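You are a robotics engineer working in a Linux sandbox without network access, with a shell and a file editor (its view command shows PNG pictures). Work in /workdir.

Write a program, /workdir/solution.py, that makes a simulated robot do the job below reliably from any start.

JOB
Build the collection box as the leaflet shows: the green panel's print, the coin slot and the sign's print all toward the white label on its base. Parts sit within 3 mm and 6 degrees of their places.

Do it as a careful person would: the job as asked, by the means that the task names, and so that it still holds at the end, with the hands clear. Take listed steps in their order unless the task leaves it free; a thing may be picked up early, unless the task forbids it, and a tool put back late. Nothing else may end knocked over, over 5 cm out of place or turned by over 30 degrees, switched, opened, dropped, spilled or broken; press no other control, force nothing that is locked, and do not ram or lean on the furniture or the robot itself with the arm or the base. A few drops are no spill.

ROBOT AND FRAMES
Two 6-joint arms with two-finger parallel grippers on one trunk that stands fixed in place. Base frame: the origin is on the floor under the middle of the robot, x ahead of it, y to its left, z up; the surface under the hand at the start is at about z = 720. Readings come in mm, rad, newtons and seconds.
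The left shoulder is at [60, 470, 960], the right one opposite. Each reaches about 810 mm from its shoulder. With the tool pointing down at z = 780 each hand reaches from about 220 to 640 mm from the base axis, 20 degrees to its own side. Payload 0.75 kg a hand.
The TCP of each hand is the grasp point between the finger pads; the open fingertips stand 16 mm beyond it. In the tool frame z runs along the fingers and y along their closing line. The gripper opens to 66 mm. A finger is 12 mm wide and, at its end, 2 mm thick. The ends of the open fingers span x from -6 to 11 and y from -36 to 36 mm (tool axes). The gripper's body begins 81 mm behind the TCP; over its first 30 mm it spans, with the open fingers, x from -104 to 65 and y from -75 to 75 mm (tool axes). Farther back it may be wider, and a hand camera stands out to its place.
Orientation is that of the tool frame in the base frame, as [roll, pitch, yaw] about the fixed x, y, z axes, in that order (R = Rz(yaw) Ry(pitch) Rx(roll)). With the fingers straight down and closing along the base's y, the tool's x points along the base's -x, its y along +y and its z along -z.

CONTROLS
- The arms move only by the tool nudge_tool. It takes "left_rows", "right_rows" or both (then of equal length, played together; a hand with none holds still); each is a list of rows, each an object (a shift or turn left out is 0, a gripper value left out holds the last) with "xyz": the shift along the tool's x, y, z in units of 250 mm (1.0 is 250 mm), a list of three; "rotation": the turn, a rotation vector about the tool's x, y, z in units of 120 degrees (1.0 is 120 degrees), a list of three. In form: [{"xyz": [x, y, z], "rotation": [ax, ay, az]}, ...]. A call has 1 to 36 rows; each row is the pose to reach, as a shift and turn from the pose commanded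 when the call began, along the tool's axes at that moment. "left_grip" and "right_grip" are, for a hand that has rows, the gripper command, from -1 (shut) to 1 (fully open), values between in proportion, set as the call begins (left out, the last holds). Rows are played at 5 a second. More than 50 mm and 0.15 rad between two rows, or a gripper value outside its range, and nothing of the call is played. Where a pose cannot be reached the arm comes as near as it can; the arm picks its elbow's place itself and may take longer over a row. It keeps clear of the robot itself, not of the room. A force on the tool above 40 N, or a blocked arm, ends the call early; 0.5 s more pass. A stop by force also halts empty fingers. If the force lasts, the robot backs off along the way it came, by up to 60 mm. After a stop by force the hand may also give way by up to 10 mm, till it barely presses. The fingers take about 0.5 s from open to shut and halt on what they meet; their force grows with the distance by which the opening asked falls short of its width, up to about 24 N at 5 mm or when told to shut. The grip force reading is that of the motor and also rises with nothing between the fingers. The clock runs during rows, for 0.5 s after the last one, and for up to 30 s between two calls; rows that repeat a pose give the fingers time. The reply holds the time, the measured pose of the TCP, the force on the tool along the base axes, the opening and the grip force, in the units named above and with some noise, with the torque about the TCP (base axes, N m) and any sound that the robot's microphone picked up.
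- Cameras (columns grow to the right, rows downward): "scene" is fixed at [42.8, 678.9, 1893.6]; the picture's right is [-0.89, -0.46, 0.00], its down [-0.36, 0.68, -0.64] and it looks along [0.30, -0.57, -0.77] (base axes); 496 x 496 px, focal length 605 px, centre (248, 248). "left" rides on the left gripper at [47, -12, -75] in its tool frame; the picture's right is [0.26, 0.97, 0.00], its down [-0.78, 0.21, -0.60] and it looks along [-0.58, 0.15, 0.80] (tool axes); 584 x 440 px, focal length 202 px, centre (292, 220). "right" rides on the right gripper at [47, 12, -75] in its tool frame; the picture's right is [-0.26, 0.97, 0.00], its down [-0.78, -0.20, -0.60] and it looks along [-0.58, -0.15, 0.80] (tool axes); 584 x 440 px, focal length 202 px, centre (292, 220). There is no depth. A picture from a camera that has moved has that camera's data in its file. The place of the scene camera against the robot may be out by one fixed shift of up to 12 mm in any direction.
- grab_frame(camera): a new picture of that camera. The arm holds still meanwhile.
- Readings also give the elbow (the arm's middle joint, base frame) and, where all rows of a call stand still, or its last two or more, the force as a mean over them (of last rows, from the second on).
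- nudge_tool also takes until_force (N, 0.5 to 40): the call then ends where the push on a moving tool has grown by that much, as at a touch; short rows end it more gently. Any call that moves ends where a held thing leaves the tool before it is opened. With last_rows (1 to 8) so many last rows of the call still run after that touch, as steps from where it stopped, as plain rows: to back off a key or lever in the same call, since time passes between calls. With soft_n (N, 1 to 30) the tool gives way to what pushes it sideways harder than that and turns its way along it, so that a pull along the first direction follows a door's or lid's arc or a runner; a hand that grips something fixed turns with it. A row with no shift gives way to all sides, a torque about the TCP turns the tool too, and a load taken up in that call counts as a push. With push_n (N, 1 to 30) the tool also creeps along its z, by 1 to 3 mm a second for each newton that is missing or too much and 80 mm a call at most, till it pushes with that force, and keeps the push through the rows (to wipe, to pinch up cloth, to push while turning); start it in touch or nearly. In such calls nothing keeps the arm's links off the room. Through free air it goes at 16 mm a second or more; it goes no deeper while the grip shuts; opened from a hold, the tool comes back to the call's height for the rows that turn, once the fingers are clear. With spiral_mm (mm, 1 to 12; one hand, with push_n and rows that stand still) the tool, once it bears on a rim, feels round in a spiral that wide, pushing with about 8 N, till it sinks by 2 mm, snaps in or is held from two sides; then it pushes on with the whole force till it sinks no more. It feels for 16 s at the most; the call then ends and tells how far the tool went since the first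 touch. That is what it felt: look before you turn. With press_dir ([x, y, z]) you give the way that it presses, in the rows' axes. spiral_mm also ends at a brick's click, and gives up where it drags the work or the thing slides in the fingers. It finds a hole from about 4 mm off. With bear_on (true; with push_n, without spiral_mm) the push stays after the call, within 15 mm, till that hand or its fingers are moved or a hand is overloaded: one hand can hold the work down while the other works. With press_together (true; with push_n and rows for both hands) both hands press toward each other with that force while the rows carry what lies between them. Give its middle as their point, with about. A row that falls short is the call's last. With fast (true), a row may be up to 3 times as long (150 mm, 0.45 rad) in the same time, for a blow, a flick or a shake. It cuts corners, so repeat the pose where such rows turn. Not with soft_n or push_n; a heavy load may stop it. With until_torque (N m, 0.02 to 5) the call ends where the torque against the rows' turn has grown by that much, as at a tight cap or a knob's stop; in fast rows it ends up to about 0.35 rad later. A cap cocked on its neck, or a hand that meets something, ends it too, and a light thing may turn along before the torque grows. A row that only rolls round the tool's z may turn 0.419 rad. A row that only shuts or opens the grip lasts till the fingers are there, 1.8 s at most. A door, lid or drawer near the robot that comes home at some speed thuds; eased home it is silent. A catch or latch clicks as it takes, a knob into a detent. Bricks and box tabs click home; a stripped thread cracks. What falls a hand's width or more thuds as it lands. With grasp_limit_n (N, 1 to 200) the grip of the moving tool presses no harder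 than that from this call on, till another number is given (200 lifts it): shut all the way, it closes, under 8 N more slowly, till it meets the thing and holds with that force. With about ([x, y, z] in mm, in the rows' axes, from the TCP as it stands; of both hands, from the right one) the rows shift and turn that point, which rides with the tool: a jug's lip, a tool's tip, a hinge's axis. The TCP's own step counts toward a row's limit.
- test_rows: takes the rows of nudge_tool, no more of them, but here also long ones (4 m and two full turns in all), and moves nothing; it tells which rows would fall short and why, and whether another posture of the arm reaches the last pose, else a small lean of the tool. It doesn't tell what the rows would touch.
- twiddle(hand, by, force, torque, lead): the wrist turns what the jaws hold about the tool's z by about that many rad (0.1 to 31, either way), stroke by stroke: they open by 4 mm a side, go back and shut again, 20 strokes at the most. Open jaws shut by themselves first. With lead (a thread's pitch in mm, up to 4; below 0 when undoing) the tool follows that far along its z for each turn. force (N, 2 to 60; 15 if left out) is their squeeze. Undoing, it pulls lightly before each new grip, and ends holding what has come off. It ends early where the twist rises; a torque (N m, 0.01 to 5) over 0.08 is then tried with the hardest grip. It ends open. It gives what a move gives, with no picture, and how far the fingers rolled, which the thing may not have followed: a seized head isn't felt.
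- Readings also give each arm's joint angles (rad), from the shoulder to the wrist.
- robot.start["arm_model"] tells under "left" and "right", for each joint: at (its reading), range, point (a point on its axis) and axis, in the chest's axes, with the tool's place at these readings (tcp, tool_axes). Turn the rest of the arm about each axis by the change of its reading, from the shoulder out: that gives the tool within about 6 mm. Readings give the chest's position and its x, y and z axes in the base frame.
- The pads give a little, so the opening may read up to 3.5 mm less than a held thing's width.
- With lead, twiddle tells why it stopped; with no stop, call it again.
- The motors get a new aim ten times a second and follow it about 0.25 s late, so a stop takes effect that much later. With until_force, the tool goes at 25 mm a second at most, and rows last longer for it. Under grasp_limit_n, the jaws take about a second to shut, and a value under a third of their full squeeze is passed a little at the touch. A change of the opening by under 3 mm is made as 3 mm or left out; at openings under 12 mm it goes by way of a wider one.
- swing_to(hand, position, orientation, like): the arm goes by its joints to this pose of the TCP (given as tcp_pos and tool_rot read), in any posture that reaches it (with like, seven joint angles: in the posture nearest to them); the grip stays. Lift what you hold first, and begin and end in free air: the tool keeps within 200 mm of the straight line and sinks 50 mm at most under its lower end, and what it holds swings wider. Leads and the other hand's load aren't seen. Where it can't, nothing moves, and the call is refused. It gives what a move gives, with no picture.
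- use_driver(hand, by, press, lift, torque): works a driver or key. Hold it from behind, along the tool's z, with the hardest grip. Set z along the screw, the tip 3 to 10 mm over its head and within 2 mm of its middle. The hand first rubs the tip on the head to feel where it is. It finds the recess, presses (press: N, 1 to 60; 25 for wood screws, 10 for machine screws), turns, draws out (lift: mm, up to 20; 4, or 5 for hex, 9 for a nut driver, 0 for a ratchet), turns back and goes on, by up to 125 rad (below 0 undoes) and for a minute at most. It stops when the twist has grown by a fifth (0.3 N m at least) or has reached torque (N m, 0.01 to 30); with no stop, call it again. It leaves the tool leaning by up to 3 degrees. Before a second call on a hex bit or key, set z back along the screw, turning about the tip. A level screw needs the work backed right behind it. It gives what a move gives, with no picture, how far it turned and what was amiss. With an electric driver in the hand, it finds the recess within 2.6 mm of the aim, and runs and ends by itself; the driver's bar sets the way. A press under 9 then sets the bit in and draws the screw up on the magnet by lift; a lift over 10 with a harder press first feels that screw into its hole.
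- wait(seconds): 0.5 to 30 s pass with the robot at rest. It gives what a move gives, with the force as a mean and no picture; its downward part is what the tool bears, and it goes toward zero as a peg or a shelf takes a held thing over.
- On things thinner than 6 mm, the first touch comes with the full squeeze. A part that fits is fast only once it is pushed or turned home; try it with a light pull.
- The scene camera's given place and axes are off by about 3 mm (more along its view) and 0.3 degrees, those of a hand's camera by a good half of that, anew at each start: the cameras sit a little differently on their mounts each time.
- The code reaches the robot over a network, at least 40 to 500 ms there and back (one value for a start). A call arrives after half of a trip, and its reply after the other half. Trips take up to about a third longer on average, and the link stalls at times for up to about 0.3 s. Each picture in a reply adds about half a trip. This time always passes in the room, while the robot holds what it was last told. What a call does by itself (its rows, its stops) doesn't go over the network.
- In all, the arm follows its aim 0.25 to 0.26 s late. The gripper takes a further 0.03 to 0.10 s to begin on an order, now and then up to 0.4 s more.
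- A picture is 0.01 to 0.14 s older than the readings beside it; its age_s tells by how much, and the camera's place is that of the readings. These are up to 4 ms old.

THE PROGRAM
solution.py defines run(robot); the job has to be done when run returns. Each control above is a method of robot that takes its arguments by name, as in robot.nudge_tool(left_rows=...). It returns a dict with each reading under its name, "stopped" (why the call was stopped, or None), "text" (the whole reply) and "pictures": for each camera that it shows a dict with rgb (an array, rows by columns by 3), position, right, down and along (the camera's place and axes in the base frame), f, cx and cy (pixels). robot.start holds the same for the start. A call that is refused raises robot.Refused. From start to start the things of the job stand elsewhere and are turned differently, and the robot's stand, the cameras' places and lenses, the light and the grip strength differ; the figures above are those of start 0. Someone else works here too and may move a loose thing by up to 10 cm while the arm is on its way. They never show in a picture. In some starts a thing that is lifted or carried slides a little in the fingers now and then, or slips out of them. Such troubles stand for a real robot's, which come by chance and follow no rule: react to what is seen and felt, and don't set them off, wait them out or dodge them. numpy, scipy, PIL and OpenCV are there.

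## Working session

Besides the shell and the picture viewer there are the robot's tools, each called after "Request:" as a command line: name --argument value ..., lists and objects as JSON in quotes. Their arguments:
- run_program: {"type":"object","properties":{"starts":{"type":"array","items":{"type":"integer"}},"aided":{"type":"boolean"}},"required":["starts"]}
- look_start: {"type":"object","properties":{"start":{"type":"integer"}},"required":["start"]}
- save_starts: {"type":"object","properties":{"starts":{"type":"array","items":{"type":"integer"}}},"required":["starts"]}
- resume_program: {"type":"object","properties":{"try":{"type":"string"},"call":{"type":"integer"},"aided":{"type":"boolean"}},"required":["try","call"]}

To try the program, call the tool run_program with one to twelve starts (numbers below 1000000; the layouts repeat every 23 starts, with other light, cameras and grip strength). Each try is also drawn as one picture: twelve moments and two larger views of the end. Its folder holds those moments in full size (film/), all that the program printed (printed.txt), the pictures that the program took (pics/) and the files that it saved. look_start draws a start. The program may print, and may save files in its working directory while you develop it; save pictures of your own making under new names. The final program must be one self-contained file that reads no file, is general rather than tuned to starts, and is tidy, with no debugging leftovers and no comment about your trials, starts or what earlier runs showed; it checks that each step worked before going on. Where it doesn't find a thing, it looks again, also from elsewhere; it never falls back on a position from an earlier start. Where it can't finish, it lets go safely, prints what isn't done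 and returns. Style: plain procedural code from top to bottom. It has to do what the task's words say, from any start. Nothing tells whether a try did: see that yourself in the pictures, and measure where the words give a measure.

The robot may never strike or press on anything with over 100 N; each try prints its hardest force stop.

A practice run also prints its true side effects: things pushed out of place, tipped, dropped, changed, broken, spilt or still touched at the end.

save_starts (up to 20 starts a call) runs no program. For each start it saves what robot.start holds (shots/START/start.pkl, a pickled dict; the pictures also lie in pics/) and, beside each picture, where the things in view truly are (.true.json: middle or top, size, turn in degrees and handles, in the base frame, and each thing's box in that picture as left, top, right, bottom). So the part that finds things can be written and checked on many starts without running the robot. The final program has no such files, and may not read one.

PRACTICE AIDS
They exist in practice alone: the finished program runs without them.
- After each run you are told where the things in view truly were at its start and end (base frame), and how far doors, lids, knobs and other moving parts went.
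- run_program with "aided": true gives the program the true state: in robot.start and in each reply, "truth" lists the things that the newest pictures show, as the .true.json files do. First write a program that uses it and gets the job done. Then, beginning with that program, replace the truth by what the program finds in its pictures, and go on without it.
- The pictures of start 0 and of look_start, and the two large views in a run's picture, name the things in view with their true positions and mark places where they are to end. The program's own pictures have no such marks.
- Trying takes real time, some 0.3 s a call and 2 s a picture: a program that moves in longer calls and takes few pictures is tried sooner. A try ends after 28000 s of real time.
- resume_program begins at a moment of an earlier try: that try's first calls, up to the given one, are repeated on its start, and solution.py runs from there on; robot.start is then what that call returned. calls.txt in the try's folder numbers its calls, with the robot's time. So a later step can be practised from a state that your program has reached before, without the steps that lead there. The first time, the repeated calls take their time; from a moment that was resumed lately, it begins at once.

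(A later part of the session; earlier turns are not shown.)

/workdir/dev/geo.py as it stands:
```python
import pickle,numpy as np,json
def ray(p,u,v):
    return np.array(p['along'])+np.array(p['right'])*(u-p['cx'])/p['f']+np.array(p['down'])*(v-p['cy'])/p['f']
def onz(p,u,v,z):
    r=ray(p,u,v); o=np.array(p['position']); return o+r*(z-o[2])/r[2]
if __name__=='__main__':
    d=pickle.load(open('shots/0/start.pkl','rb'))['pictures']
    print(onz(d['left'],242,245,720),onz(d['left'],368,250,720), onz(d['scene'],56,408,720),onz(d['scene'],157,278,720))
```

```bash
cd /workdir/dev; cat cal.py kin.py explib.py explib2.py c_fing2.py c_fing3.py
```

```text
# generic parametric bundle fit, for measuring parts
import numpy as np, cv2, pickle
from scipy.spatial.transform import Rotation as Rot
from scipy.optimize import least_squares
np.set_printoptions(precision=2,suppress=True,linewidth=200)
import os
GAM=float(os.environ.get('GAM',1))
def T(R=np.eye(3),p=(0,0,0)):
    M=np.eye(4);M[:3,:3]=R;M[:3,3]=p;return M
def flat(x,y,z,yaw): return T(Rot.from_euler('z',yaw,degrees=True).as_matrix(),(x,y,z))
def camT(p): return T(Rot.from_matrix(np.array([p['right'],p['down'],p['along']]).T).as_matrix(),p['position'])
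def ex(v): return T(Rot.from_rotvec(np.radians(v[3:])).as_matrix(),v[:3])
def app(M,P): return P@M[:3,:3].T+M[:3,3]
def proj(P,f=201.5): return P[...,:2]/np.maximum(P[...,2:],1e-3)*f+[291.5,219.5]
def loop(pts,z,cut=0.):
    E=[]
    for i in range(len(pts)):
        a=np.r_[pts[i],z];b=np.r_[pts[(i+1)%len(pts)],z];d=(b-a)/np.linalg.norm(b-a); E.append([a+d*cut,b-d*cut])
    return E
def rect(x0,x1,y0,y1): return [(x0,y0),(x1,y0),(x1,y1),(x0,y1)]
def hidden(o,P,lo,hi):
    d=P-o; d=np.where(abs(d)<1e-9,1e-9,d); a=(lo-o)/d;b=(hi-o)/d
    t0=np.minimum(a,b).max(1);t1=np.maximum(a,b).min(1); return (t0<t1)&(t0<1)&(t1>0)
def fmask(rgb):
    g=cv2.GaussianBlur(rgb,(0,0),1).astype(int); m=((g.max(2)<48)&(g[...,0]-g[...,2]<9)).astype(np.uint8)
    m=cv2.morphologyEx(m,cv2.MORPH_OPEN,np.ones((3,3)))
    n,l=cv2.connectedComponents(m); keep=np.unique(l[-3:]); keep=keep[keep>0]
    return cv2.dilate(np.isin(l,keep).astype(np.uint8),np.ones((9,9)))>0
def measure(img,uv,n,R):
    s=np.arange(-R-1,R+1.01,.25); t=np.c_[-n[:,1],n[:,0]]; pr=0
    for k in(-1.5,-.5,.5,1.5):
        G=(uv[:,None]+s[None,:,None]*n[:,None]+k*t[:,None]).astype(np.float32)
        pr=pr+cv2.remap(img,G[...,0],G[...,1],cv2.INTER_CUBIC,borderMode=cv2.BORDER_REPLICATE)/4
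    g=np.linalg.norm(pr[:,6:]-pr[:,:-6],axis=2); s=s[3:-3]
    pk=(g[:,1:-1]>=g[:,:-2])&(g[:,1:-1]>g[:,2:]); sc=np.where(pk,np.minimum(g[:,1:-1],60)*np.exp(-.5*(s[1:-1]/(R*.7))**2),0)
    i=sc.argmax(1)+1; k=np.arange(len(i)); a,b,c=g[k,i-1],g[k,i],g[k,i+1]
    return s[i]+.25*.5*(a-c)/np.minimum(a-2*b+c,-1e-6),np.where(sc.max(1)>0,b,0)
def samples(E,boxes,C,mask):
    E=np.array(E); Ci=np.linalg.inv(C); Ec=app(Ci,E); uv=proj(Ec); idx=[];tt=[]
    for i in range(len(E)):
        if Ec[i,:,2].min()<15: continue
        n=int(min(60,np.linalg.norm(uv[i,1]-uv[i,0])/3))
        if n<1: continue
        idx+=[i]*n; tt+=list((np.arange(n)+.5)/n)
    idx=np.array(idx,int);tt=np.array(tt)[:,None]; P=E[idx,0]*(1-tt)+E[idx,1]*tt; u=proj(app(Ci,P))
    ok=(u[:,0]>4)&(u[:,0]<579)&(u[:,1]>4)&(u[:,1]<435)
    ui=np.clip(u.round().astype(int),0,[583,439]); ok&=~mask[ui[:,1],ui[:,0]]
    for M,lo,hi in boxes:
        Mi=np.linalg.inv(M); ok&=~hidden(app(Mi,C[:3,3]),app(Mi,P),np.array(lo)+.1,np.array(hi)-.1)
    d=uv[idx,1]-uv[idx,0]; d/=np.linalg.norm(d,axis=1)[:,None]; n=np.c_[-d[:,1],d[:,0]]
    idx,tt,u,n=idx[ok],tt[ok],u[ok],n[ok]
    D=u[:,None]-u[None]; near=(abs((D*n[:,None]).sum(2))<2.5)&(np.linalg.norm(D,axis=2)<3.5)&(abs(n@n.T)>.9)&(idx[:,None]!=idx[None])
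    ok=~near.any(1)
    return idx[ok],tt[ok],u[ok],n[ok]
def bundle(pics,model,x0,sig,C0=None,radii=(10,7,5,3,2,1.5),cs=(10,4),verbose=True):
    names=list(x0); x=np.array([x0[k] for k in names],float); xs=np.array([sig[k] for k in names]); xi=x.copy()
    C0=C0 or [camT(p) for p in pics]; v=np.zeros((len(pics),6)); imgs=[cv2.GaussianBlur(255*(p['rgb'].astype(np.float32)/255)**GAM,(0,0),.5) for p in pics]; ms=[fmask(p['rgb']) for p in pics]
    for R in radii:
        E,B=model(dict(zip(names,x))); obs=[]
        for k in range(len(pics)):
            idx,tt,u,n=samples(E,B,C0[k]@ex(v[k]),ms[k]); 
            if len(idx)==0: obs.append((idx,tt,u,n)); continue
            d,g=measure(imgs[k],u,n,R); ok=g>12/GAM**2
            obs.append((idx[ok],tt[ok],(u+n*d[:,None])[ok],n[ok]))
        def res(z):
            xx=z[:len(x)];vv=z[len(x):].reshape(-1,6); E=np.array(model(dict(zip(names,xx)))[0]); out=[]
            for k,(idx,tt,u,n) in enumerate(obs):
                P=E[idx,0]*(1-tt)+E[idx,1]*tt; r=((proj(app(np.linalg.inv(C0[k]@ex(vv[k])),P))-u)*n).sum(1); out.append(r)
            return out,np.r_[(xx-xi)/xs,(vv/([cs[0]]*3+[cs[1]]*3)).ravel()]
        z=np.r_[x,v.ravel()]
        for it in range(4):
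            o,p=res(z); r=np.concatenate(o); c=max(.25,R/5); w=1/(1+(r/c)**2)/max(.5,c)**2
            r0=np.r_[r,p]; W=np.r_[w,np.ones(len(p))]; Jc=np.zeros((len(r0),len(z)))
            for j in range(len(z)):
                dz=z.copy();dz[j]+=1e-3; o2,p2=res(dz); Jc[:,j]=(np.r_[np.concatenate(o2),p2]-r0)/1e-3
            H=Jc.T@(Jc*W[:,None]); z=z-np.linalg.solve(H,Jc.T@(W*r0))
        x=z[:len(x)];v=z[len(x):].reshape(-1,6)
    o,p=res(z); sd=np.sqrt(np.diag(np.linalg.inv(H)))
    if verbose:
        print(', '.join('%s %.2f(%.2f)'%(k,a,s) for k,a,s in zip(names,x,sd)))
        print('n/mad',[(len(r),round(float(np.median(abs(r))),2)) for r in o if len(r)])
    return dict(zip(names,x)),[C0[k]@ex(v[k]) for k in range(len(pics))],obs,o
def draw(pic,ob,r,sc=2):
    im=cv2.resize(pic['rgb'][...,::-1],None,fx=sc,fy=sc,interpolation=cv2.INTER_CUBIC).copy()
    for u,n,e in zip(ob[2],ob[3],r):
        q=(u+n*e+.5)*sc-.5; cv2.circle(im,tuple(int(a*16) for a in q),12,(0,255,0) if abs(e)<.4 else (0,0,255),-1,cv2.LINE_AA,4)
    return im
import numpy as np, pickle
from scipy.spatial.transform import Rotation as Rot
np.set_printoptions(precision=2,suppress=True,linewidth=200)
J=[0,1,3,4,5,6]
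def fk(m,q,chest=np.array([0,0,960.])):
    R=np.eye(3); t=np.zeros(3); ax=[];pt=[]
    for k,j in enumerate(J):
        a=np.array(m['axis'][j]);a/=np.linalg.norm(a); p=np.array(m['point'][j])
        ax.append(R@a); pt.append(R@p+t)
        Rj=Rot.from_rotvec(a*(q[k]-m['at'][j])).as_matrix()
        t=t+R@(p-Rj@p); R=R@Rj
    P=R@np.array(m['tcp'])+t
    Jac=np.array([np.r_[np.cross(a,P-p),a] for a,p in zip(ax,pt)]).T
    return R@Rot.from_matrix(np.array(m['tool_axes']).T).as_matrix(),P+chest,Jac
def ik(m,R,p,q):
    q=np.array(q,float)
    for i in range(30):
        R1,p1,Jc=fk(m,q); q=q+np.linalg.solve(Jc,np.r_[p-p1,Rot.from_matrix(R@R1.T).as_rotvec()])*0.7
    return q
import numpy as np, pickle, time
from scipy.spatial.transform import Rotation as Rot
S={'cmd':{}}; LOG=[]
def pose(h):
    r=S['r']; return Rot.from_euler('xyz',r[h+'_tool_rot']).as_matrix(), np.array(r[h+'_tcp_pos'],float)
def down(yaw=0,pitch=0,roll=0):
    return (Rot.from_euler('z',yaw,degrees=True)*Rot.from_euler('y',pitch,degrees=True)*Rot.from_euler('x',roll,degrees=True)).as_matrix()@np.diag([-1.,1,-1])
def rec(kind,h,r,**k):
    S['r']=r; LOG.append(dict(kind=kind,h=h,r={a:b for a,b in r.items() if a!='pictures'},cmd=dict(S['cmd']),**k))
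def swing(h,p,R):
    r=S['robot'].swing_to(hand=h,position=[float(x) for x in p],orientation=[float(x) for x in Rot.from_matrix(R).as_euler('xyz')])
    S['cmd'][h]=(R,np.array(p,float)); rec('swing',h,r); rep(h)
def rep(h):
    R,p=S['cmd'][h]; R1,p1=pose(h)
    if S.get('quiet'): return
    print(h[0],S['r']['clock'],'err',np.round(p1-p,1),np.round(np.degrees(Rot.from_matrix(R1@R.T).as_rotvec()),1),S['r']['stopped'],S['r'][h+'_wrist_force'],S['r'][h+'_finger_gap'],S['r'][h+'_finger_force'],[k for k in S['r'] if 'sound' in k])
def move(h,p,R,step=30,hold=2,grip=None,**kw):
    R0,p0=S['cmd'][h]; p=np.array(p,float)
    d=R0.T@(p-p0); w=Rot.from_matrix(R0.T@R).as_rotvec()
    n=int(max(1,np.ceil(np.linalg.norm(d)/step),np.ceil(np.linalg.norm(w)/0.12)))
    rows=[{'xyz':list(d*min(1,(i+1)/n)/250),'rotation':list(w*min(1,(i+1)/n)/np.radians(120))} for i in range(n+hold)]
    if grip is not None: kw[h+'_grip']=grip
    r=S['robot'].nudge_tool(**{h+'_rows':rows},**kw)
    S['cmd'][h]=(R,p); rec('move',h,r); rep(h)
def goto(h,p,R,n=2,**kw):
    p=np.array(p,float); move(h,p,R,**kw)
    for i in range(n):
        R1,p1=pose(h); Rc,pc=S['cmd'][h]
        move(h,pc+(p-p1),R@R1.T@Rc)
def shot(h,tag=''):
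    r=S['robot'].grab_frame(camera=h); p=r['pictures'][h]
    LOG.append(dict(kind='shot',h=h,tag=tag,pic=p,truth=r.get('truth'),r={a:b for a,b in S['r'].items() if a!='pictures'},cmd=dict(S['cmd']))); return p
def begin(robot):
    S['robot']=robot; S['r']=robot.start
    for h in('left','right'): S['cmd'][h]=pose(h)
    LOG.append(dict(kind='start',r=robot.start))
def end():
    pickle.dump(LOG,open('log.pkl','wb'))
J=[0,1,3,4,5,6]
def fk(m,q,chest=np.array([0,0,960.])):
    R=np.eye(3); t=np.zeros(3); ax=[];pt=[]
    for k,j in enumerate(J):
        a=np.array(m['axis'][j]);a/=np.linalg.norm(a); p=np.array(m['point'][j])
        ax.append(R@a); pt.append(R@p+t)
        Rj=Rot.from_rotvec(a*(q[k]-m['at'][j])).as_matrix()
        t=t+R@(p-Rj@p); R=R@Rj
    P=R@np.array(m['tcp'])+t
    Jac=np.array([np.r_[np.cross(a,P-p),a] for a,p in zip(ax,pt)]).T
    return R@Rot.from_matrix(np.array(m['tool_axes']).T).as_matrix(),P+chest,Jac
def ik(m,R,p,q):
    q=np.array(q,float)
    for i in range(20):
        R1,p1,Jc=fk(m,q); q=q+np.linalg.solve(Jc,np.r_[p-p1,Rot.from_matrix(R@R1.T).as_rotvec()])*0.8
    return q
def jpath(h,qs):
    m=S['robot'].start['arm_model'][h]; R0,p0=S['cmd'][h]; rows=[]
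    for q in qs:
        R,p,_=fk(m,q); rows.append({'xyz':list(R0.T@(p-p0)/250),'rotation':list(Rot.from_matrix(R0.T@R).as_rotvec()/np.radians(120))})
    r=S['robot'].nudge_tool(**{h+'_rows':rows}); S['cmd'][h]=(R,p); rec('move',h,r)
from cal import *
L=pickle.load(open('../runs/006_start0/log.pkl','rb')); sh=[e for e in L if e['kind']=='shot']
st=L[0]['r']
X={h:np.linalg.inv(T(Rot.from_euler('xyz',st[h+'_tool_rot']).as_matrix(),st[h+'_tcp_pos']))@camT(st['pictures'][h]) for h in('left','right')}
V=[(e['h'],e['r'][e['h']+'_finger_gap'],e['pic']['rgb'],0) for e in sh]
V=[V[i] for i in(0,2,3,10,11,12,13,15,16,17,18,19,20,26,27,28,29)]
for s in range(23):
    d=pickle.load(open(f'../shots/{s}/start.pkl','rb'))
    V+=[(h,66.,d['pictures'][h]['rgb'],s) for h in X]
keys=sorted({(v[0],v[3]) for v in V})
names='xa yo xc yo2 xb yi xd yi2 xe'.split(); x=np.array([6,2.,20,18,-4,0,-22,0,20.])
def edges(x):
    xa,yo,xc,yo2,xb,yi,xd,yi2,xe=x
    return np.array([[(xa,yo,16),(xc,yo2,-30)],[(xb,yi,16),(xd,yi2,-45)]],float)
dx=np.zeros((len(keys),6))
imgs=[cv2.GaussianBlur(np.sqrt(v[2].astype(np.float32))*16,(0,0),.6) for v in V]
def pts(x,v,d):
    E=edges(x); out=[]
    for s in(1,-1):
        for e,t in zip(E,(np.linspace(.03,.55,20),np.linspace(.03,.8,20))):
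            P=(e[0]*(1-t[:,None])+e[1]*t[:,None])*[1,s,1]+[0,s*v[1]/2,0]
            out.append(proj(app(np.linalg.inv(X[v[0]]@ex(d)),P)))
    return np.array(out)
for R in(25,20,15,10,7,5,3,2,2):
    obs=[]
    for v,im in zip(V,imgs):
        u=pts(x,v,dx[keys.index((v[0],v[3]))]); t=u[:,-1]-u[:,0]; t/=np.linalg.norm(t,axis=1)[:,None]; n=np.c_[-t[:,1],t[:,0]]*np.array([-1,1,1,-1])[:,None]
        n=np.repeat(n,20,0); u=u.reshape(-1,2)
        s=np.arange(-R-2,R+2.1,.5); G=(u[:,None]+s[None,:,None]*n[:,None]).astype(np.float32); pr=cv2.remap(im,G[...,0],G[...,1],cv2.INTER_LINEAR).max(2)
        g=(pr[:,4:]-pr[:,:-4])*(pr[:,:-4]<135); i=g.argmax(1); k=np.arange(len(i)); i=np.clip(i,1,g.shape[1]-2)
        a,b,c=g[k,i-1],g[k,i],g[k,i+1]; d=s[2:-2][i]+np.clip(.25*(a-c)/np.minimum(a-2*b+c,-1e-6),-.5,.5)
        obs.append((u+n*d[:,None],n,b>25))
    def res(z):
        xx=z[:9];dd=z[9:].reshape(-1,6)
        return np.concatenate([(((pts(xx,v,dd[keys.index((v[0],v[3]))]).reshape(-1,2)-u)*n).sum(1)*ok) for v,(u,n,ok) in zip(V,obs)]),np.r_[(xx-x)/20,(dd/([1.5]*3+[.3]*3)).ravel()]
    z=np.r_[x,dx.ravel()]
    for it in range(2):
        r,p=res(z); c=max(.4,R/5); W=np.r_[1/(1+(r/c)**2)/max(1,c)**2,np.ones(len(p))]; r0=np.r_[r,p]; Jc=np.zeros((len(r0),len(z)))
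        for j in range(9): dz=z.copy();dz[j]+=1e-3; Jc[:,j]=(np.r_[res(dz)]-r0)/1e-3
        own=np.r_[np.repeat([keys.index((v[0],v[3])) for v in V],80),[-1]*9,np.repeat(np.arange(len(keys)),6)]
        for j in range(6):
            dz=z.copy();dz[9+j::6]+=1e-3; D=(np.r_[res(dz)]-r0)/1e-3; m=own>=0; Jc[np.nonzero(m)[0],9+own[m]*6+j]=D[m]
        z=z-np.linalg.solve(Jc.T@(Jc*W[:,None]),Jc.T@(W*r0))
    x=z[:9];dx=z[9:].reshape(-1,6)
    print(R,x,np.median(abs(r[r!=0])))
for h in X:
    D=np.array([X[h][:3,:3]@d[:3] for k,d in zip(keys,dx) if k[0]==h]); print(h,D.mean(0),D.std(0),D[0],np.array([d[3:] for k,d in zip(keys,dx) if k[0]==h]).std(0))
pickle.dump((X,{k:d for k,d in zip(keys,dx)},V[:19]),open('fing.pkl','wb'))
from cal import *
from scipy.optimize import minimize
X,dx,V=pickle.load(open('fing.pkl','rb'))
def hulls(p):
    cx,cz,r,y0,y1,kx,ky0,ky1,kz=p
    wedge=[(8,0,16),(8,2.4,16),(-1.2,0,16),(-1.2,2.4,16),(17.7,20.9,-30),(17.7,4.5,-30),(-24,6,-48),(-24,28,-48)]
    a=np.radians([-60,-30,0,30,60,90]); barrel=[(cx+r*np.cos(t),y,cz+r*np.sin(t)) for t in a for y in(y0,y1)]
    car=[(x,y,z) for x in(-24,kx) for y in(ky0,ky1) for z in(-48,kz)]
    return [np.array(h,float) for h in(wedge,barrel,car)]
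def mask(v,p,sc=1):
    m=np.zeros((440,584),np.uint8); Ci=np.linalg.inv(X[v[0]]@ex(dx[(v[0],v[3])]))
    for s in(1,-1):
        for h in hulls(p):
            u=proj(app(Ci,h*[1,s,1]+[0,s*v[1]/2,0])); cv2.fillConvexPoly(m,cv2.convexHull((u*16).astype(np.int32)),1,8,4)
    return m
seg=[((v[2].max(2)<80)&(v[2][...,0].astype(int)-v[2][...,2]<12)) for v in V]
def cost(p): return sum((mask(v,p)[150:]!=s[150:]).sum() for v,s in zip(V,seg))
p=np.array([8,-47,14,6,33,15,7,33,-81.]); best=cost(p)
for st in(4,2,1,.5):
    for rep in range(6):
        for j in range(8):
            for d in(st,-st):
                q=p.copy();q[j]+=d;c=cost(q)
                if c<best: best,p=c,q
print(p,best)
o=[]
for i in(1,3,8,9,16,18):
    im=(255*(V[i][2][...,::-1]/255)**.6).astype(np.uint8).copy(); cv2.drawContours(im,cv2.findContours(mask(V[i],p),cv2.RETR_LIST,1)[0],-1,(0,0,255),1); o.append(im[130:])
cv2.imwrite('m.png',np.vstack([np.hstack(o[:3]),np.hstack(o[3:])]))
```

```bash
cd /workdir/dev; cat c_base.py c_post.py c_pan.py c_lid.py; cat e3.py; python3 - <<'E'
import pickle,json
d=pickle.load(open('../shots/0/start.pkl','rb'))
print(d.keys()); print(json.dumps(d['arm_model']['right'])); print(d['text'][:1500])
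print({k:(v if k!='rgb' else v.shape) for k,v in d['pictures']['right'].items()})
E
ls ../shots/0 ../shots/0/pics; cat ../shots/0/pics/000_scene.true.json | head -60
```

```text
from cal import *
import kin
L=pickle.load(open('../runs/005_start0/log.pkl','rb')); m=L[0]['r']['arm_model']['right']
sh=[e for e in L if e['kind']=='shot' and e['tag']=='base']
def model(x):
    M=flat(518-.4,-82+.3,720,-53); M=flat(518+.4,-82+.3,720,-53); h=x['h']; E=loop(rect(-72,72,-72,72),h,7)[1:]
    E+=[[(-65,-72,h),(-32,-72,h)],[(32,-72,h),(65,-72,h)]]
    for a in(-1,1):
        for b in(-1,1):
            cx,cy,s=a*x['cx'],b*x['cy'],x['s']/2; E+=loop(rect(cx-s,cx+s,cy-s,cy+s),h,1.5)
    E+=loop(rect(-x['lw'],x['lw'],x['l0'],x['l1']),h+.5,2)
    E+=loop(rect(-72,72,-72,72),x['z0'],7)[1:]+[[(-65,-72,x['z0']),(-32,-72,x['z0'])],[(32,-72,x['z0']),(65,-72,x['z0'])]]
    return app(M,np.array(E,float)),[(M,(-72,-72,x['z0']),(72,72,h))]
pics=[e['pic'] for e in sh]
x0=dict(h=24,cx=50,cy=50,s=21,lw=28,l0=-72.5,l1=-56,z0=0); sig=dict(h=.001,cx=3,cy=3,s=2,lw=4,l0=.01,l1=3,z0=2)
x,C,obs,o=bundle(pics,model,x0,sig,radii=(20,15,10,7,5,3,2,1.5))
for e,c in zip(sh,C):
    c0=camT(e['pic']); print(c[:3,3]-c0[:3,3],np.degrees(Rot.from_matrix(c[:3,:3]@c0[:3,:3].T).as_rotvec()))
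cv2.imwrite('m.png',np.vstack([np.hstack([draw(pics[k],obs[k],o[k],1.5)[:500] for k in ks]) for ks in[(1,2),(4,6)]]))
from cal import *
import kin
L=pickle.load(open('../runs/005_start0/log.pkl','rb')); m=L[0]['r']['arm_model']['right']
sh=[e for e in L if e['kind']=='shot' and e['tag']=='post']
def boxE(lo,hi,cut=1):
    r=rect(lo[0],hi[0],lo[1],hi[1]); return loop(r,lo[2],cut)+loop(r,hi[2],cut)+[[(a,b,lo[2]+cut),(a,b,hi[2]-cut)] for a,b in r]
def postE(x):
    w,g,o,d=x['w']/2,x['g']/2,x['o'],x['d']
    # grooves in faces +x and +y, shifted outward by o
    pts=[(-w,-w),(w,-w),(w,-o-g),(w-d,-o-g),(w-d,-o+g),(w,-o+g),(w,w),(-o+g,w),(-o+g,w-d),(-o-g,w-d),(-o-g,w),(-w,w)]
    E=loop(pts,116,.9)
    for i,(a,b) in enumerate(pts):
        if i in(3,4,8,9): continue
        if i in(0,1,6,11): a-=np.sign(a)*x['c'];b-=np.sign(b)*x['c']
        E.append([(a,b,24),(a,b,114)])
    return np.array(E,float)
def model(x):
    M=flat(348,-321,720,-75); E=list(app(M,np.array(boxE((-120,-25,0),(120,25,26)),float))); B=[(M,(-120,-25,0),(120,25,26))]
    for i,y in enumerate([180,270,180,90]):
        P=M@flat(-90+60*i+x['x%d'%i],x['y%d'%i],x['z'],y+x['a%d'%i]+OFF); E+=list(app(P,postE(x))); B.append((P,(-9.7,-9.7,0),(9.7,9.7,116)))
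    return np.array(E),B
pics=[e['pic'] for e in sh]
C0=[]
for p in pics:
    c=camT(p); c[:3,:3]=Rot.from_rotvec(np.radians([0,2.3,-.4])).as_matrix()@c[:3,:3]; c[:3,3]+=[0,-4,0]; C0.append(c)
import sys
OFF=int(sys.argv[1])
x0=dict(w=20,g=4,o=3,d=4,c=.2,z=6); sig=dict(w=.5,g=1,o=1,d=1,c=.3,z=1)
for i in range(4):
    for k in 'xya': x0[k+str(i)]=0; sig[k+str(i)]=.3
x,C,obs,o=bundle(pics,model,x0,sig,C0,radii=(20,15,10,7,5,3,2,1.5))
for e,c in zip(sh,C):
    c0=camT(e['pic']); print(c[:3,3]-c0[:3,3],np.degrees(Rot.from_matrix(c[:3,:3]@c0[:3,:3].T).as_rotvec()))
cv2.imwrite('m.png',np.vstack([np.hstack([draw(pics[k],obs[k],o[k],1.5)[:450] for k in ks]) for ks in[(1,2),(3,6)]]))
from cal import *
L=pickle.load(open('../runs/005_start0/log.pkl','rb'))
sh=[e for e in L if e['kind']=='shot' and e['tag']=='panel']
def boxE(lo,hi,cut=1):
    r=rect(lo[0],hi[0],lo[1],hi[1]); return loop(r,lo[2],cut)+loop(r,hi[2],cut)+[[(a,b,lo[2]+cut),(a,b,hi[2]-cut)] for a,b in r]
def model(x):
    M=flat(562,-394,720,-82); E=list(app(M,np.array(boxE((-120,-65,0),(120,65,20)),float))); B=[(M,(-120,-65,0),(120,65,20))]
    for i in range(4):
        P=M@flat(x['x%d'%i],x['y%d'%i],x['z'],x['a%d'%i])@ex(np.array([0,0,0,x['t%d'%i],0,0])); w=x['w']/2;t=x['t']/2
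        E+=list(app(P,np.array(boxE((-w,-t,0),(w,t,98)),float))); 
        if i in(0,2): B.append((P,(-w,-t,0),(w,t,98)))
    return np.array(E),B
pics=[e['pic'] for e in sh]
C0=[]
for p in pics:
    c=camT(p); c[:3,:3]=Rot.from_rotvec(np.radians([0,2.3,-.4])).as_matrix()@c[:3,:3]; c[:3,3]+=[0,-4,0]; C0.append(c)
x0=dict(w=85,t=3,z=6); sig=dict(w=.5,t=.3,z=1)
for i,(a,b) in enumerate([(-62,-45),(62,-43),(-62,45),(62,43)]):
    x0.update({f'x{i}':a,f'y{i}':b,f'a{i}':0,f't{i}':0}); sig.update({f'x{i}':1,f'y{i}':1,f'a{i}':.5,f't{i}':2})
x,C,obs,o=bundle(pics,model,x0,sig,C0,radii=(20,15,10,7,5,3,2,1.5))
for e,c in zip(sh,C):
    c0=camT(e['pic']); print(c[:3,3]-c0[:3,3],np.degrees(Rot.from_matrix(c[:3,:3]@c0[:3,:3].T).as_rotvec()))
cv2.imwrite('m.png',np.vstack([np.hstack([draw(pics[k],obs[k],o[k],1.5)[:480] for k in ks]) for ks in[(2,3),(4,5)]]))
from cal import *
L=pickle.load(open('../runs/004_start0/log.pkl','rb')); pics=[L[i]['pictures']['left'] for i in(8,9,10)]
L=pickle.load(open('../runs/006_start0/log.pkl','rb')); sh=[e for e in L if e['kind']=='shot']; pics+=[sh[i]['pic'] for i in(16,17,18)]
def mk(level):
  def model(x):
    M=flat(469,123,720,-92); h=x['h']; E=loop(rect(-68,68,-68,68),h,7)
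    B=[(M,(-68,-68,0),(68,68,h)),(M,(-x['bx'],x['by']-x['bw'],0),(x['bx'],x['by']+x['bw'],37))]
    if level:
        E+=loop(rect(-x['bx'],x['bx'],x['by']-x['bw'],x['by']+x['bw']),37,2)
        E+=loop(rect(-x['sx'],x['sx'],x['by']-x['sw'],x['by']+x['sw']),37,.7)
        E+=loop(rect(-x['cx'],x['cx'],x['cy']-x['cw'],x['cy']+x['cw']),h,1.5)
        E+=loop(rect(-68,68,-68,68),x['z0'],7)
    return app(M,np.array(E,float)),B
  return model
x0=dict(h=20,bx=26,by=5,bw=11,sx=18,sw=2.5,cx=21,cy=-25,cw=3,z0=0)
x,C,obs,o=bundle(pics,mk(0),x0,{k:.001 for k in x0},radii=(25,20,15,10,7,5,3))
import geo
for k in(1,4):
    p=dict(pics[k]); 
im=[]
for k in(0,4):
    Ci=np.linalg.inv(C[k]); row=[]
    for z in(20,37):
        g=np.stack(np.meshgrid(np.arange(-50,50,.2),np.arange(50,-50,-.2)),-1); P=app(flat(469,123,720,-92),np.dstack([g,np.full(g.shape[:2],z)])); u=proj(app(Ci,P)).astype(np.float32)
        r=cv2.remap(pics[k]['rgb'][...,::-1],u[...,0],u[...,1],cv2.INTER_CUBIC).copy()
        for t in range(0,500,50): r[t,::4]=255; r[::4,t]=255
        row.append(r)
    im+=row
cv2.imwrite('m2.png',np.hstack(im[:3]+im[3:])[:,:]); pickle.dump((pics,C),open('lid.pkl','wb'))
x0=dict(h=20,bx=29,by=5,bw=11,sx=19.5,sw=2.7,cx=22,cy=-30,cw=3.3,z0=0)
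x,C,obs,o=bundle(pics,mk(1),x0,{k:2 for k in x0},C,radii=(7,5,4,3,2,2,1.5))
for p,c in zip(pics,C): print(c[:3,3]-p['position'])
# underside
from scipy.optimize import least_squares
def pnp(P,u,p0):
    f=lambda v:(proj(app(ex(v),np.array(P,float)))-u).ravel(); r=least_squares(f,p0); return ex(r.x),r.fun
def z(pt,x0,y0,ox,oy): return np.array([(pt[0]-ox)/2.55+x0-.3,(pt[1]-oy)/2.55+y0-.3])
u=np.array([z(p,240,120,0,0) for p in[(69,139),(386,48),(97,453)]])
c=camT(sh[23]['pic']); Tl=T(Rot.from_euler('xyz',sh[23]['r']['left_tool_rot']).as_matrix(),sh[23]['r']['left_tcp_pos'])
G=Tl@T(np.diag([-1.,1,-1]),(3,5,36))@flat(0,0,0,0)
def under(x):
    E=loop(rect(-68,68,-68,68),0,7)+loop(rect(-x['r'],x['r'],-x['r'],x['r']),0,3)+(loop(rect(-x['r'],x['r'],-x['r'],x['r']),x['d'],5) if x['r']!=58.5 else [])
    r=x['r']; return np.array(E,float),[(np.eye(4),(-68,-68,0),(-r,68,20)),(np.eye(4),(r,-68,0),(68,68,20)),(np.eye(4),(-68,-68,0),(68,-r,20)),(np.eye(4),(-68,r,0),(68,68,20))]
ps=[sh[i]['pic'] for i in(21,22,23,25)]; Cs=[]
for i in(21,22,23,25):
    r=sh[i]['r']; Tl=T(Rot.from_euler('xyz',r['left_tool_rot']).as_matrix(),r['left_tcp_pos']); Cs.append(np.linalg.inv(Tl@T(np.diag([-1.,1,-1]),(3,-5,36)))@camT(sh[i]['pic']))
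cor=np.array([[-68,-68,0],[68,-68,0],[68,68,0],[-68,68,0.]]); uc=proj(app(np.linalg.inv(Cs[2]),cor)); idx=[np.argmin(np.linalg.norm(uc-a,axis=1)) for a in u]
r=least_squares(lambda v:np.r_[(proj(app(np.linalg.inv(Cs[2]@ex(v)),cor[idx]*.99))-u).ravel(),v*.05],np.zeros(6)); D=Cs[2]@ex(r.x)@np.linalg.inv(Cs[2])
import cal
cal.fmask0=cal.fmask
cal.fmask=lambda rgb: cv2.dilate((cv2.blur(rgb[...,0].astype(np.float32)-rgb[...,2],(5,5))<-1).astype(np.uint8),np.ones((3,3)))>0
x,C,obs,o=bundle(ps,under,dict(r=58.5,d=8),dict(r=1e-9,d=1e-6),[D@c for c in Cs],radii=(8,6,4,3,2))
x,C,obs,o=bundle(ps,under,dict(r=58.6,d=8),dict(r=2,d=4),C,radii=(3,2,2,1.5))
ims=[]
for k in range(4):
    g=np.stack(np.meshgrid(np.arange(-75,75,1/3),np.arange(75,-75,-1/3)),-1); uu=proj(app(np.linalg.inv(C[k]),np.dstack([g,0*g[...,0]]))).astype(np.float32)
    r=cv2.remap(ps[k]['rgb'][...,::-1],uu[...,0],uu[...,1],cv2.INTER_CUBIC); r=(255*(r/255)**.6).astype(np.uint8)
    for t in(21,50,400,429): r[t,::6]=255; r[::6,t]=255
    ims.append(r); print(C[k][:3,3])
cv2.imwrite('m.png',np.hstack(ims))
def run(robot):
    begin(robot)
    try:
        K=Rot.from_rotvec(np.radians([1,2.3,-.6])).as_matrix().T; o=np.array([3,1,1.])
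        swing('left',[340,150,950],down(-60,-30))
        swing('right',[325,-234,900],down(15))
        goto('right',o+[325,-234,880],K@down(15),grip=.3)
        goto('right',o+[325,-234,832],K@down(15),step=10); shot('right','pre')
        R,p=S['cmd']['right']; move('right',p,R,grip=-1,hold=5); print(S['r']['text']); shot('right','grip')
        move('right',p+[0,0,60],R,step=10); shot('right','held')
        goto('right',[380,-60,950],down(45),n=1); shot('right','held')
        goto('left',[340,20,860],down(-70,-50),n=1); shot('left','post')
        goto('right',[380,-90,950],down(110,-40),n=1); shot('left','post');shot('right','held')
        goto('right',[380,-90,930],down(110,-70),n=1); shot('left','post')
        move('left',[340,150,950],down(-60,-30))
        move('right',[380,-130,950],down(15))
        goto('right',o+[325,-234,880],K@down(15))
        goto('right',o+[325,-234,856],K@down(15),step=10); shot('right','back')
        R,p=S['cmd']['right']; move('right',p+[0,0,-20],R,step=4); shot('right','back')
        move('right',p+[0,0,-20],R,grip=.3); move('right',p+[0,0,60],R)
        # base: pinch the wall of the nearest socket
        a=np.radians(-53); ex,ey=np.array([np.cos(a),np.sin(a),0]),np.array([-np.sin(a),np.cos(a),0])
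        w=np.array([518,-82,0])+ex*65.2-ey*48+[2,6,0]
        move('right',w+[0,0,900],K@down(37),grip=-.15); print(S['r']['right_finger_gap'])
        goto('right',w+[0,0,775],K@down(37)); shot('right','wall')
        goto('right',w+[0,0,748],K@down(37),step=5); shot('right','wall')
        R,p=S['cmd']['right']; move('right',p,R,grip=-1,hold=5); shot('right','wall')
        move('right',p+[-30,10,0],R,step=5); shot('right','wall')
        move('right',p+[-110,30,0],R,step=5); shot('right','wall')
        R,p=S['cmd']['right']; move('right',p,R,grip=-.15); move('right',p+[0,0,80],R); shot('right','wall')
        move('right',[330,-120,900],down(90,-45))
        # lid
        move('left',[469,123,900],down(0),grip=.6)
        goto('left',[469,123,800],down(-2)); shot('left','lid')
        goto('left',[469,123,800],down(-92)); shot('left','lid')
        goto('left',[474,123,756],down(-92),step=10); shot('left','lid')
        R,p=S['cmd']['left']; move('left',p,R,grip=-1,hold=5); shot('left','lid')
        move('left',p+[0,0,150],R,step=15); shot('left','lidheld')
        goto('left',[400,70,930],down(-92,-30),n=1); 
        goto('right',[380,-100,830],down(80,-55),n=1); shot('right','under')
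        goto('right',[380,-60,820],down(80,-70),n=1); shot('right','under')
        goto('left',[400,70,900],down(-92,-55),n=1); shot('right','under'); shot('left','lidheld')
        goto('right',[400,-60,850],down(80,-50),n=1); shot('right','under')
        move('right',[330,-120,900],down(90,-45))
        goto('left',[474,123,800],down(-92)); goto('left',[474,123,757],down(-92),step=10,n=1)
        R,p=S['cmd']['left']; move('left',p,R,grip=.6); move('left',[469,123,900],R)
        # sign
        goto('left',[441,325,870],down(-54)); shot('left','sign')
        goto('left',[441,325,815],down(-54),step=10); shot('left','sign')
        R,p=S['cmd']['left']; move('left',p,R,grip=-1,hold=5); shot('left','sign')
        move('left',p+[0,0,80],R,step=10); shot('left','signheld')
        goto('left',[380,40,930],down(0),n=1); shot('right','signside')
        goto('right',[380,-50,860],down(80,-55),n=1); shot('right','signside')
    finally: end()
dict_keys(['stopped', 'text', 'clock', 'left_tcp_pos', 'left_tool_rot', 'left_wrist_force', 'left_ft_torque', 'left_finger_gap', 'left_finger_force', 'left_joint angles', 'left_elbow', 'right_tcp_pos', 'right_tool_rot', 'right_wrist_force', 'right_ft_torque', 'right_finger_gap', 'right_finger_force', 'right_joint angles', 'right_elbow', 'chest position', 'chest axes', 'pictures', 'arm_model'])
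{"at": [0.18082, -0.14172, 0.0, 1.94465, -0.00192, 1.35926, 0.17802], "range": [[-3.05433, 3.05433], [-1.81514, 1.22173], [0.0, 0.0], [0.03491, 3.10669], [-3.05433, 3.05433], [-1.8326, 2.19911], [-3.05433, 3.05433]], "point": [[60.0, -470.0, -48.1], [60.0, -470.0, 0.0], [60.0, -470.0, 0.0], [76.3, -467.0, 305.4], [267.8, -432.0, 259.4], [363.5, -414.5, 236.4], [361.4, -415.1, 131.7]], "axis": [[0.0, 0.0, 1.0], [-0.1798, 0.9837, 0.0], [0.0, 0.0, 0.0], [-0.1798, 0.9837, 0.0], [0.9573, 0.175, -0.23], [-0.1802, 0.9836, -0.0019], [-0.0199, -0.0056, -0.9998]], "slides": [false, false, false, false, false, false, false], "tcp": [359.6, -415.6, 36.7], "tool_axes": [[-0.9998, -0.0024, 0.0191], [-0.0025, 1.0, -0.0056], [-0.0191, -0.0056, -0.9998]]}
clock: 0.0
left_tcp_pos: [351.7, 22.3, 1016.0]
left_tool_rot: [3.121, -0.014, 3.135]
left_wrist_force: [-0.6, 1.7, -0.6]
left_ft_torque: [0.0, -0.02, 0.0]
left_finger_gap: 66.0
left_finger_force: 0.1
left_joint angles: [0.993, 0.759, 0.0, 0.545, 0.002, 1.862, 0.986]
left_elbow: [195.9, 260.9, 1137.1]
right_tcp_pos: [359.7, -415.6, 996.8]
right_tool_rot: [-3.136, -0.019, -3.14]
right_wrist_force: [-0.6, 0.1, -1.4]
right_ft_torque: [0.04, 0.0, -0.03]
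right_finger_gap: 66.0
right_finger_force: 0.0
right_joint angles: [0.182, -0.141, 0.0, 1.944, -0.002, 1.36, 0.178]
right_elbow: [76.1, -467.1, 1265.0]
chest position: [0.1, -0.1, 959.9]
chest axes: [[1.0, 0.0, 0.0], [0.0, 1.0, 0.0], [0.0, 0.0, 1.0]]
{'position': array([ 314. , -402.5, 1073.8]), 'right': array([ 0.2523,  0.9676, -0.0093]), 'down': array([ 0.7883, -0.2   ,  0.5818]), 'along': array([ 0.5611, -0.1541, -0.8133]), 'f': 201.5, 'cx': 292.0, 'cy': 220.0, 'age_s': 0.12, 'rgb': (440, 584, 3)}
../shots/0:
pics
start.pkl

../shots/0/pics:
000_left.json
000_left.png
000_left.true.json
000_right.json
000_right.png
000_right.true.json
000_scene.json
000_scene.png
000_scene.true.json
{"time_s": 0.0, "things": [{"name": "collection box base", "centre": [518.0, -82.0, 732.0], "size": [144.0, 145.0, 25.0], "yaw": -53.0, "tilt": 0, "foot_top_z": [720.0, 745.0], "box": [186, 247, 253, 305]}, {"name": "grooved post", "centre": [325.0, -234.0, 784.0], "size": [20.0, 20.0, 116.0], "yaw": 105.0, "tilt": 0, "foot_top_z": [726.0, 842.0], "box": [314, 226, 327, 260]}, {"name": "grooved post", "centre": [340.0, -292.0, 784.0], "size": [20.0, 20.0, 116.0], "yaw": -165.0, "tilt": 0, "foot_top_z": [726.0, 842.0], "box": [320, 208, 331, 242]}, {"name": "grooved post", "centre": [356.0, -350.0, 784.0], "size": [20.0, 20.0, 116.0], "yaw": 105.0, "tilt": 0, "foot_top_z": [726.0, 842.0], "box": [323, 191, 334, 223]}, {"name": "grooved post", "centre": [371.0, -408.0, 784.0], "size": [20.0, 20.0, 116.0], "yaw": 15.0, "tilt": 0, "foot_top_z": [726.0, 842.0], "box": [327, 175, 337, 207]}, {"name": "front panel", "centre": [511.0, -339.0, 775.0], "size": [85.0, 3.0, 98.0], "yaw": -82.0, "tilt": 2, "foot_top_z": [726.0, 824.0]}, {"name": "side pane", "centre": [529.0, -462.0, 775.0], "size": [85.0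, 3.0, 98.0], "yaw": -82.0, "tilt": 2, "foot_top_z": [726.0, 824.0], "box": [279, 142, 289, 173]}, {"name": "back panel", "centre": [600.0, -326.0, 775.0], "size": [85.0, 3.0, 98.0], "yaw": -82.0, "tilt": 2, "foot_top_z": [726.0, 824.0], "box": [231, 164, 244, 209]}, {"name": "side pane", "centre": [614.0, -449.0, 775.0], "size": [85.0, 3.0, 98.0], "yaw": -82.0, "tilt": 2, "foot_top_z": [726.0, 824.0], "box": [248, 136, 260, 177]}, {"name": "slotted lid", "centre": [469.0, 123.0, 738.0], "size": [136.0, 136.0, 37.0], "yaw": -92.0, "tilt": 0, "foot_top_z": [720.0, 757.0], "box": [150, 313, 235, 389]}, {"name": "egg-shaped sign", "centre": [441.0, 325.0, 776.0], "size": [81.0, 4.0, 102.0], "yaw": -54.0, "tilt": 3, "foot_top_z": [725.0, 827.0], "box": [147, 402, 153, 446]}, {"name": "post block", "centre": [348.0, -321.0, 733.0], "size": [240.0, 50.0, 26.0], "yaw": -75.0, "tilt": 0, "foot_top_z": [720.0, 746.0], "box": [306, 196, 340, 274]}, {"name": "panel block", "centre": [562.0, -394.0, 730.0], "size": [240.0, 130.0, 20.0], "yaw": -82.0, "tilt": 0, "foot_top_z": [720.0, 740.0], "box": [224, 154, 297, 223]}, {"name": "cross arm", "centre": [540.0, -600.0, 771.0], "size": [198.0, 26.0, 62.0], "yaw": 0.0, "tilt": 0, "foot_top_z": [740.0, 802.0], "box": [269, 122, 333, 153]}, {"name": "branch stand", "centre": [540.0, -600.0, 759.0], "size": [80.0, 140.0, 78.0], "yaw": -90.0, "tilt": 0, "foot_top_z": [720.0, 798.0], "box": [272, 128, 327, 165]}, {"name": "candelabrum stem", "centre": [470.0, -685.0, 772.0], "size": [29.0, 29.0, 104.0], "yaw": -90.0, "tilt": 0, "foot_top_z": [720.0, 824.0], "box": [329, 122, 340, 143]}]}
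```

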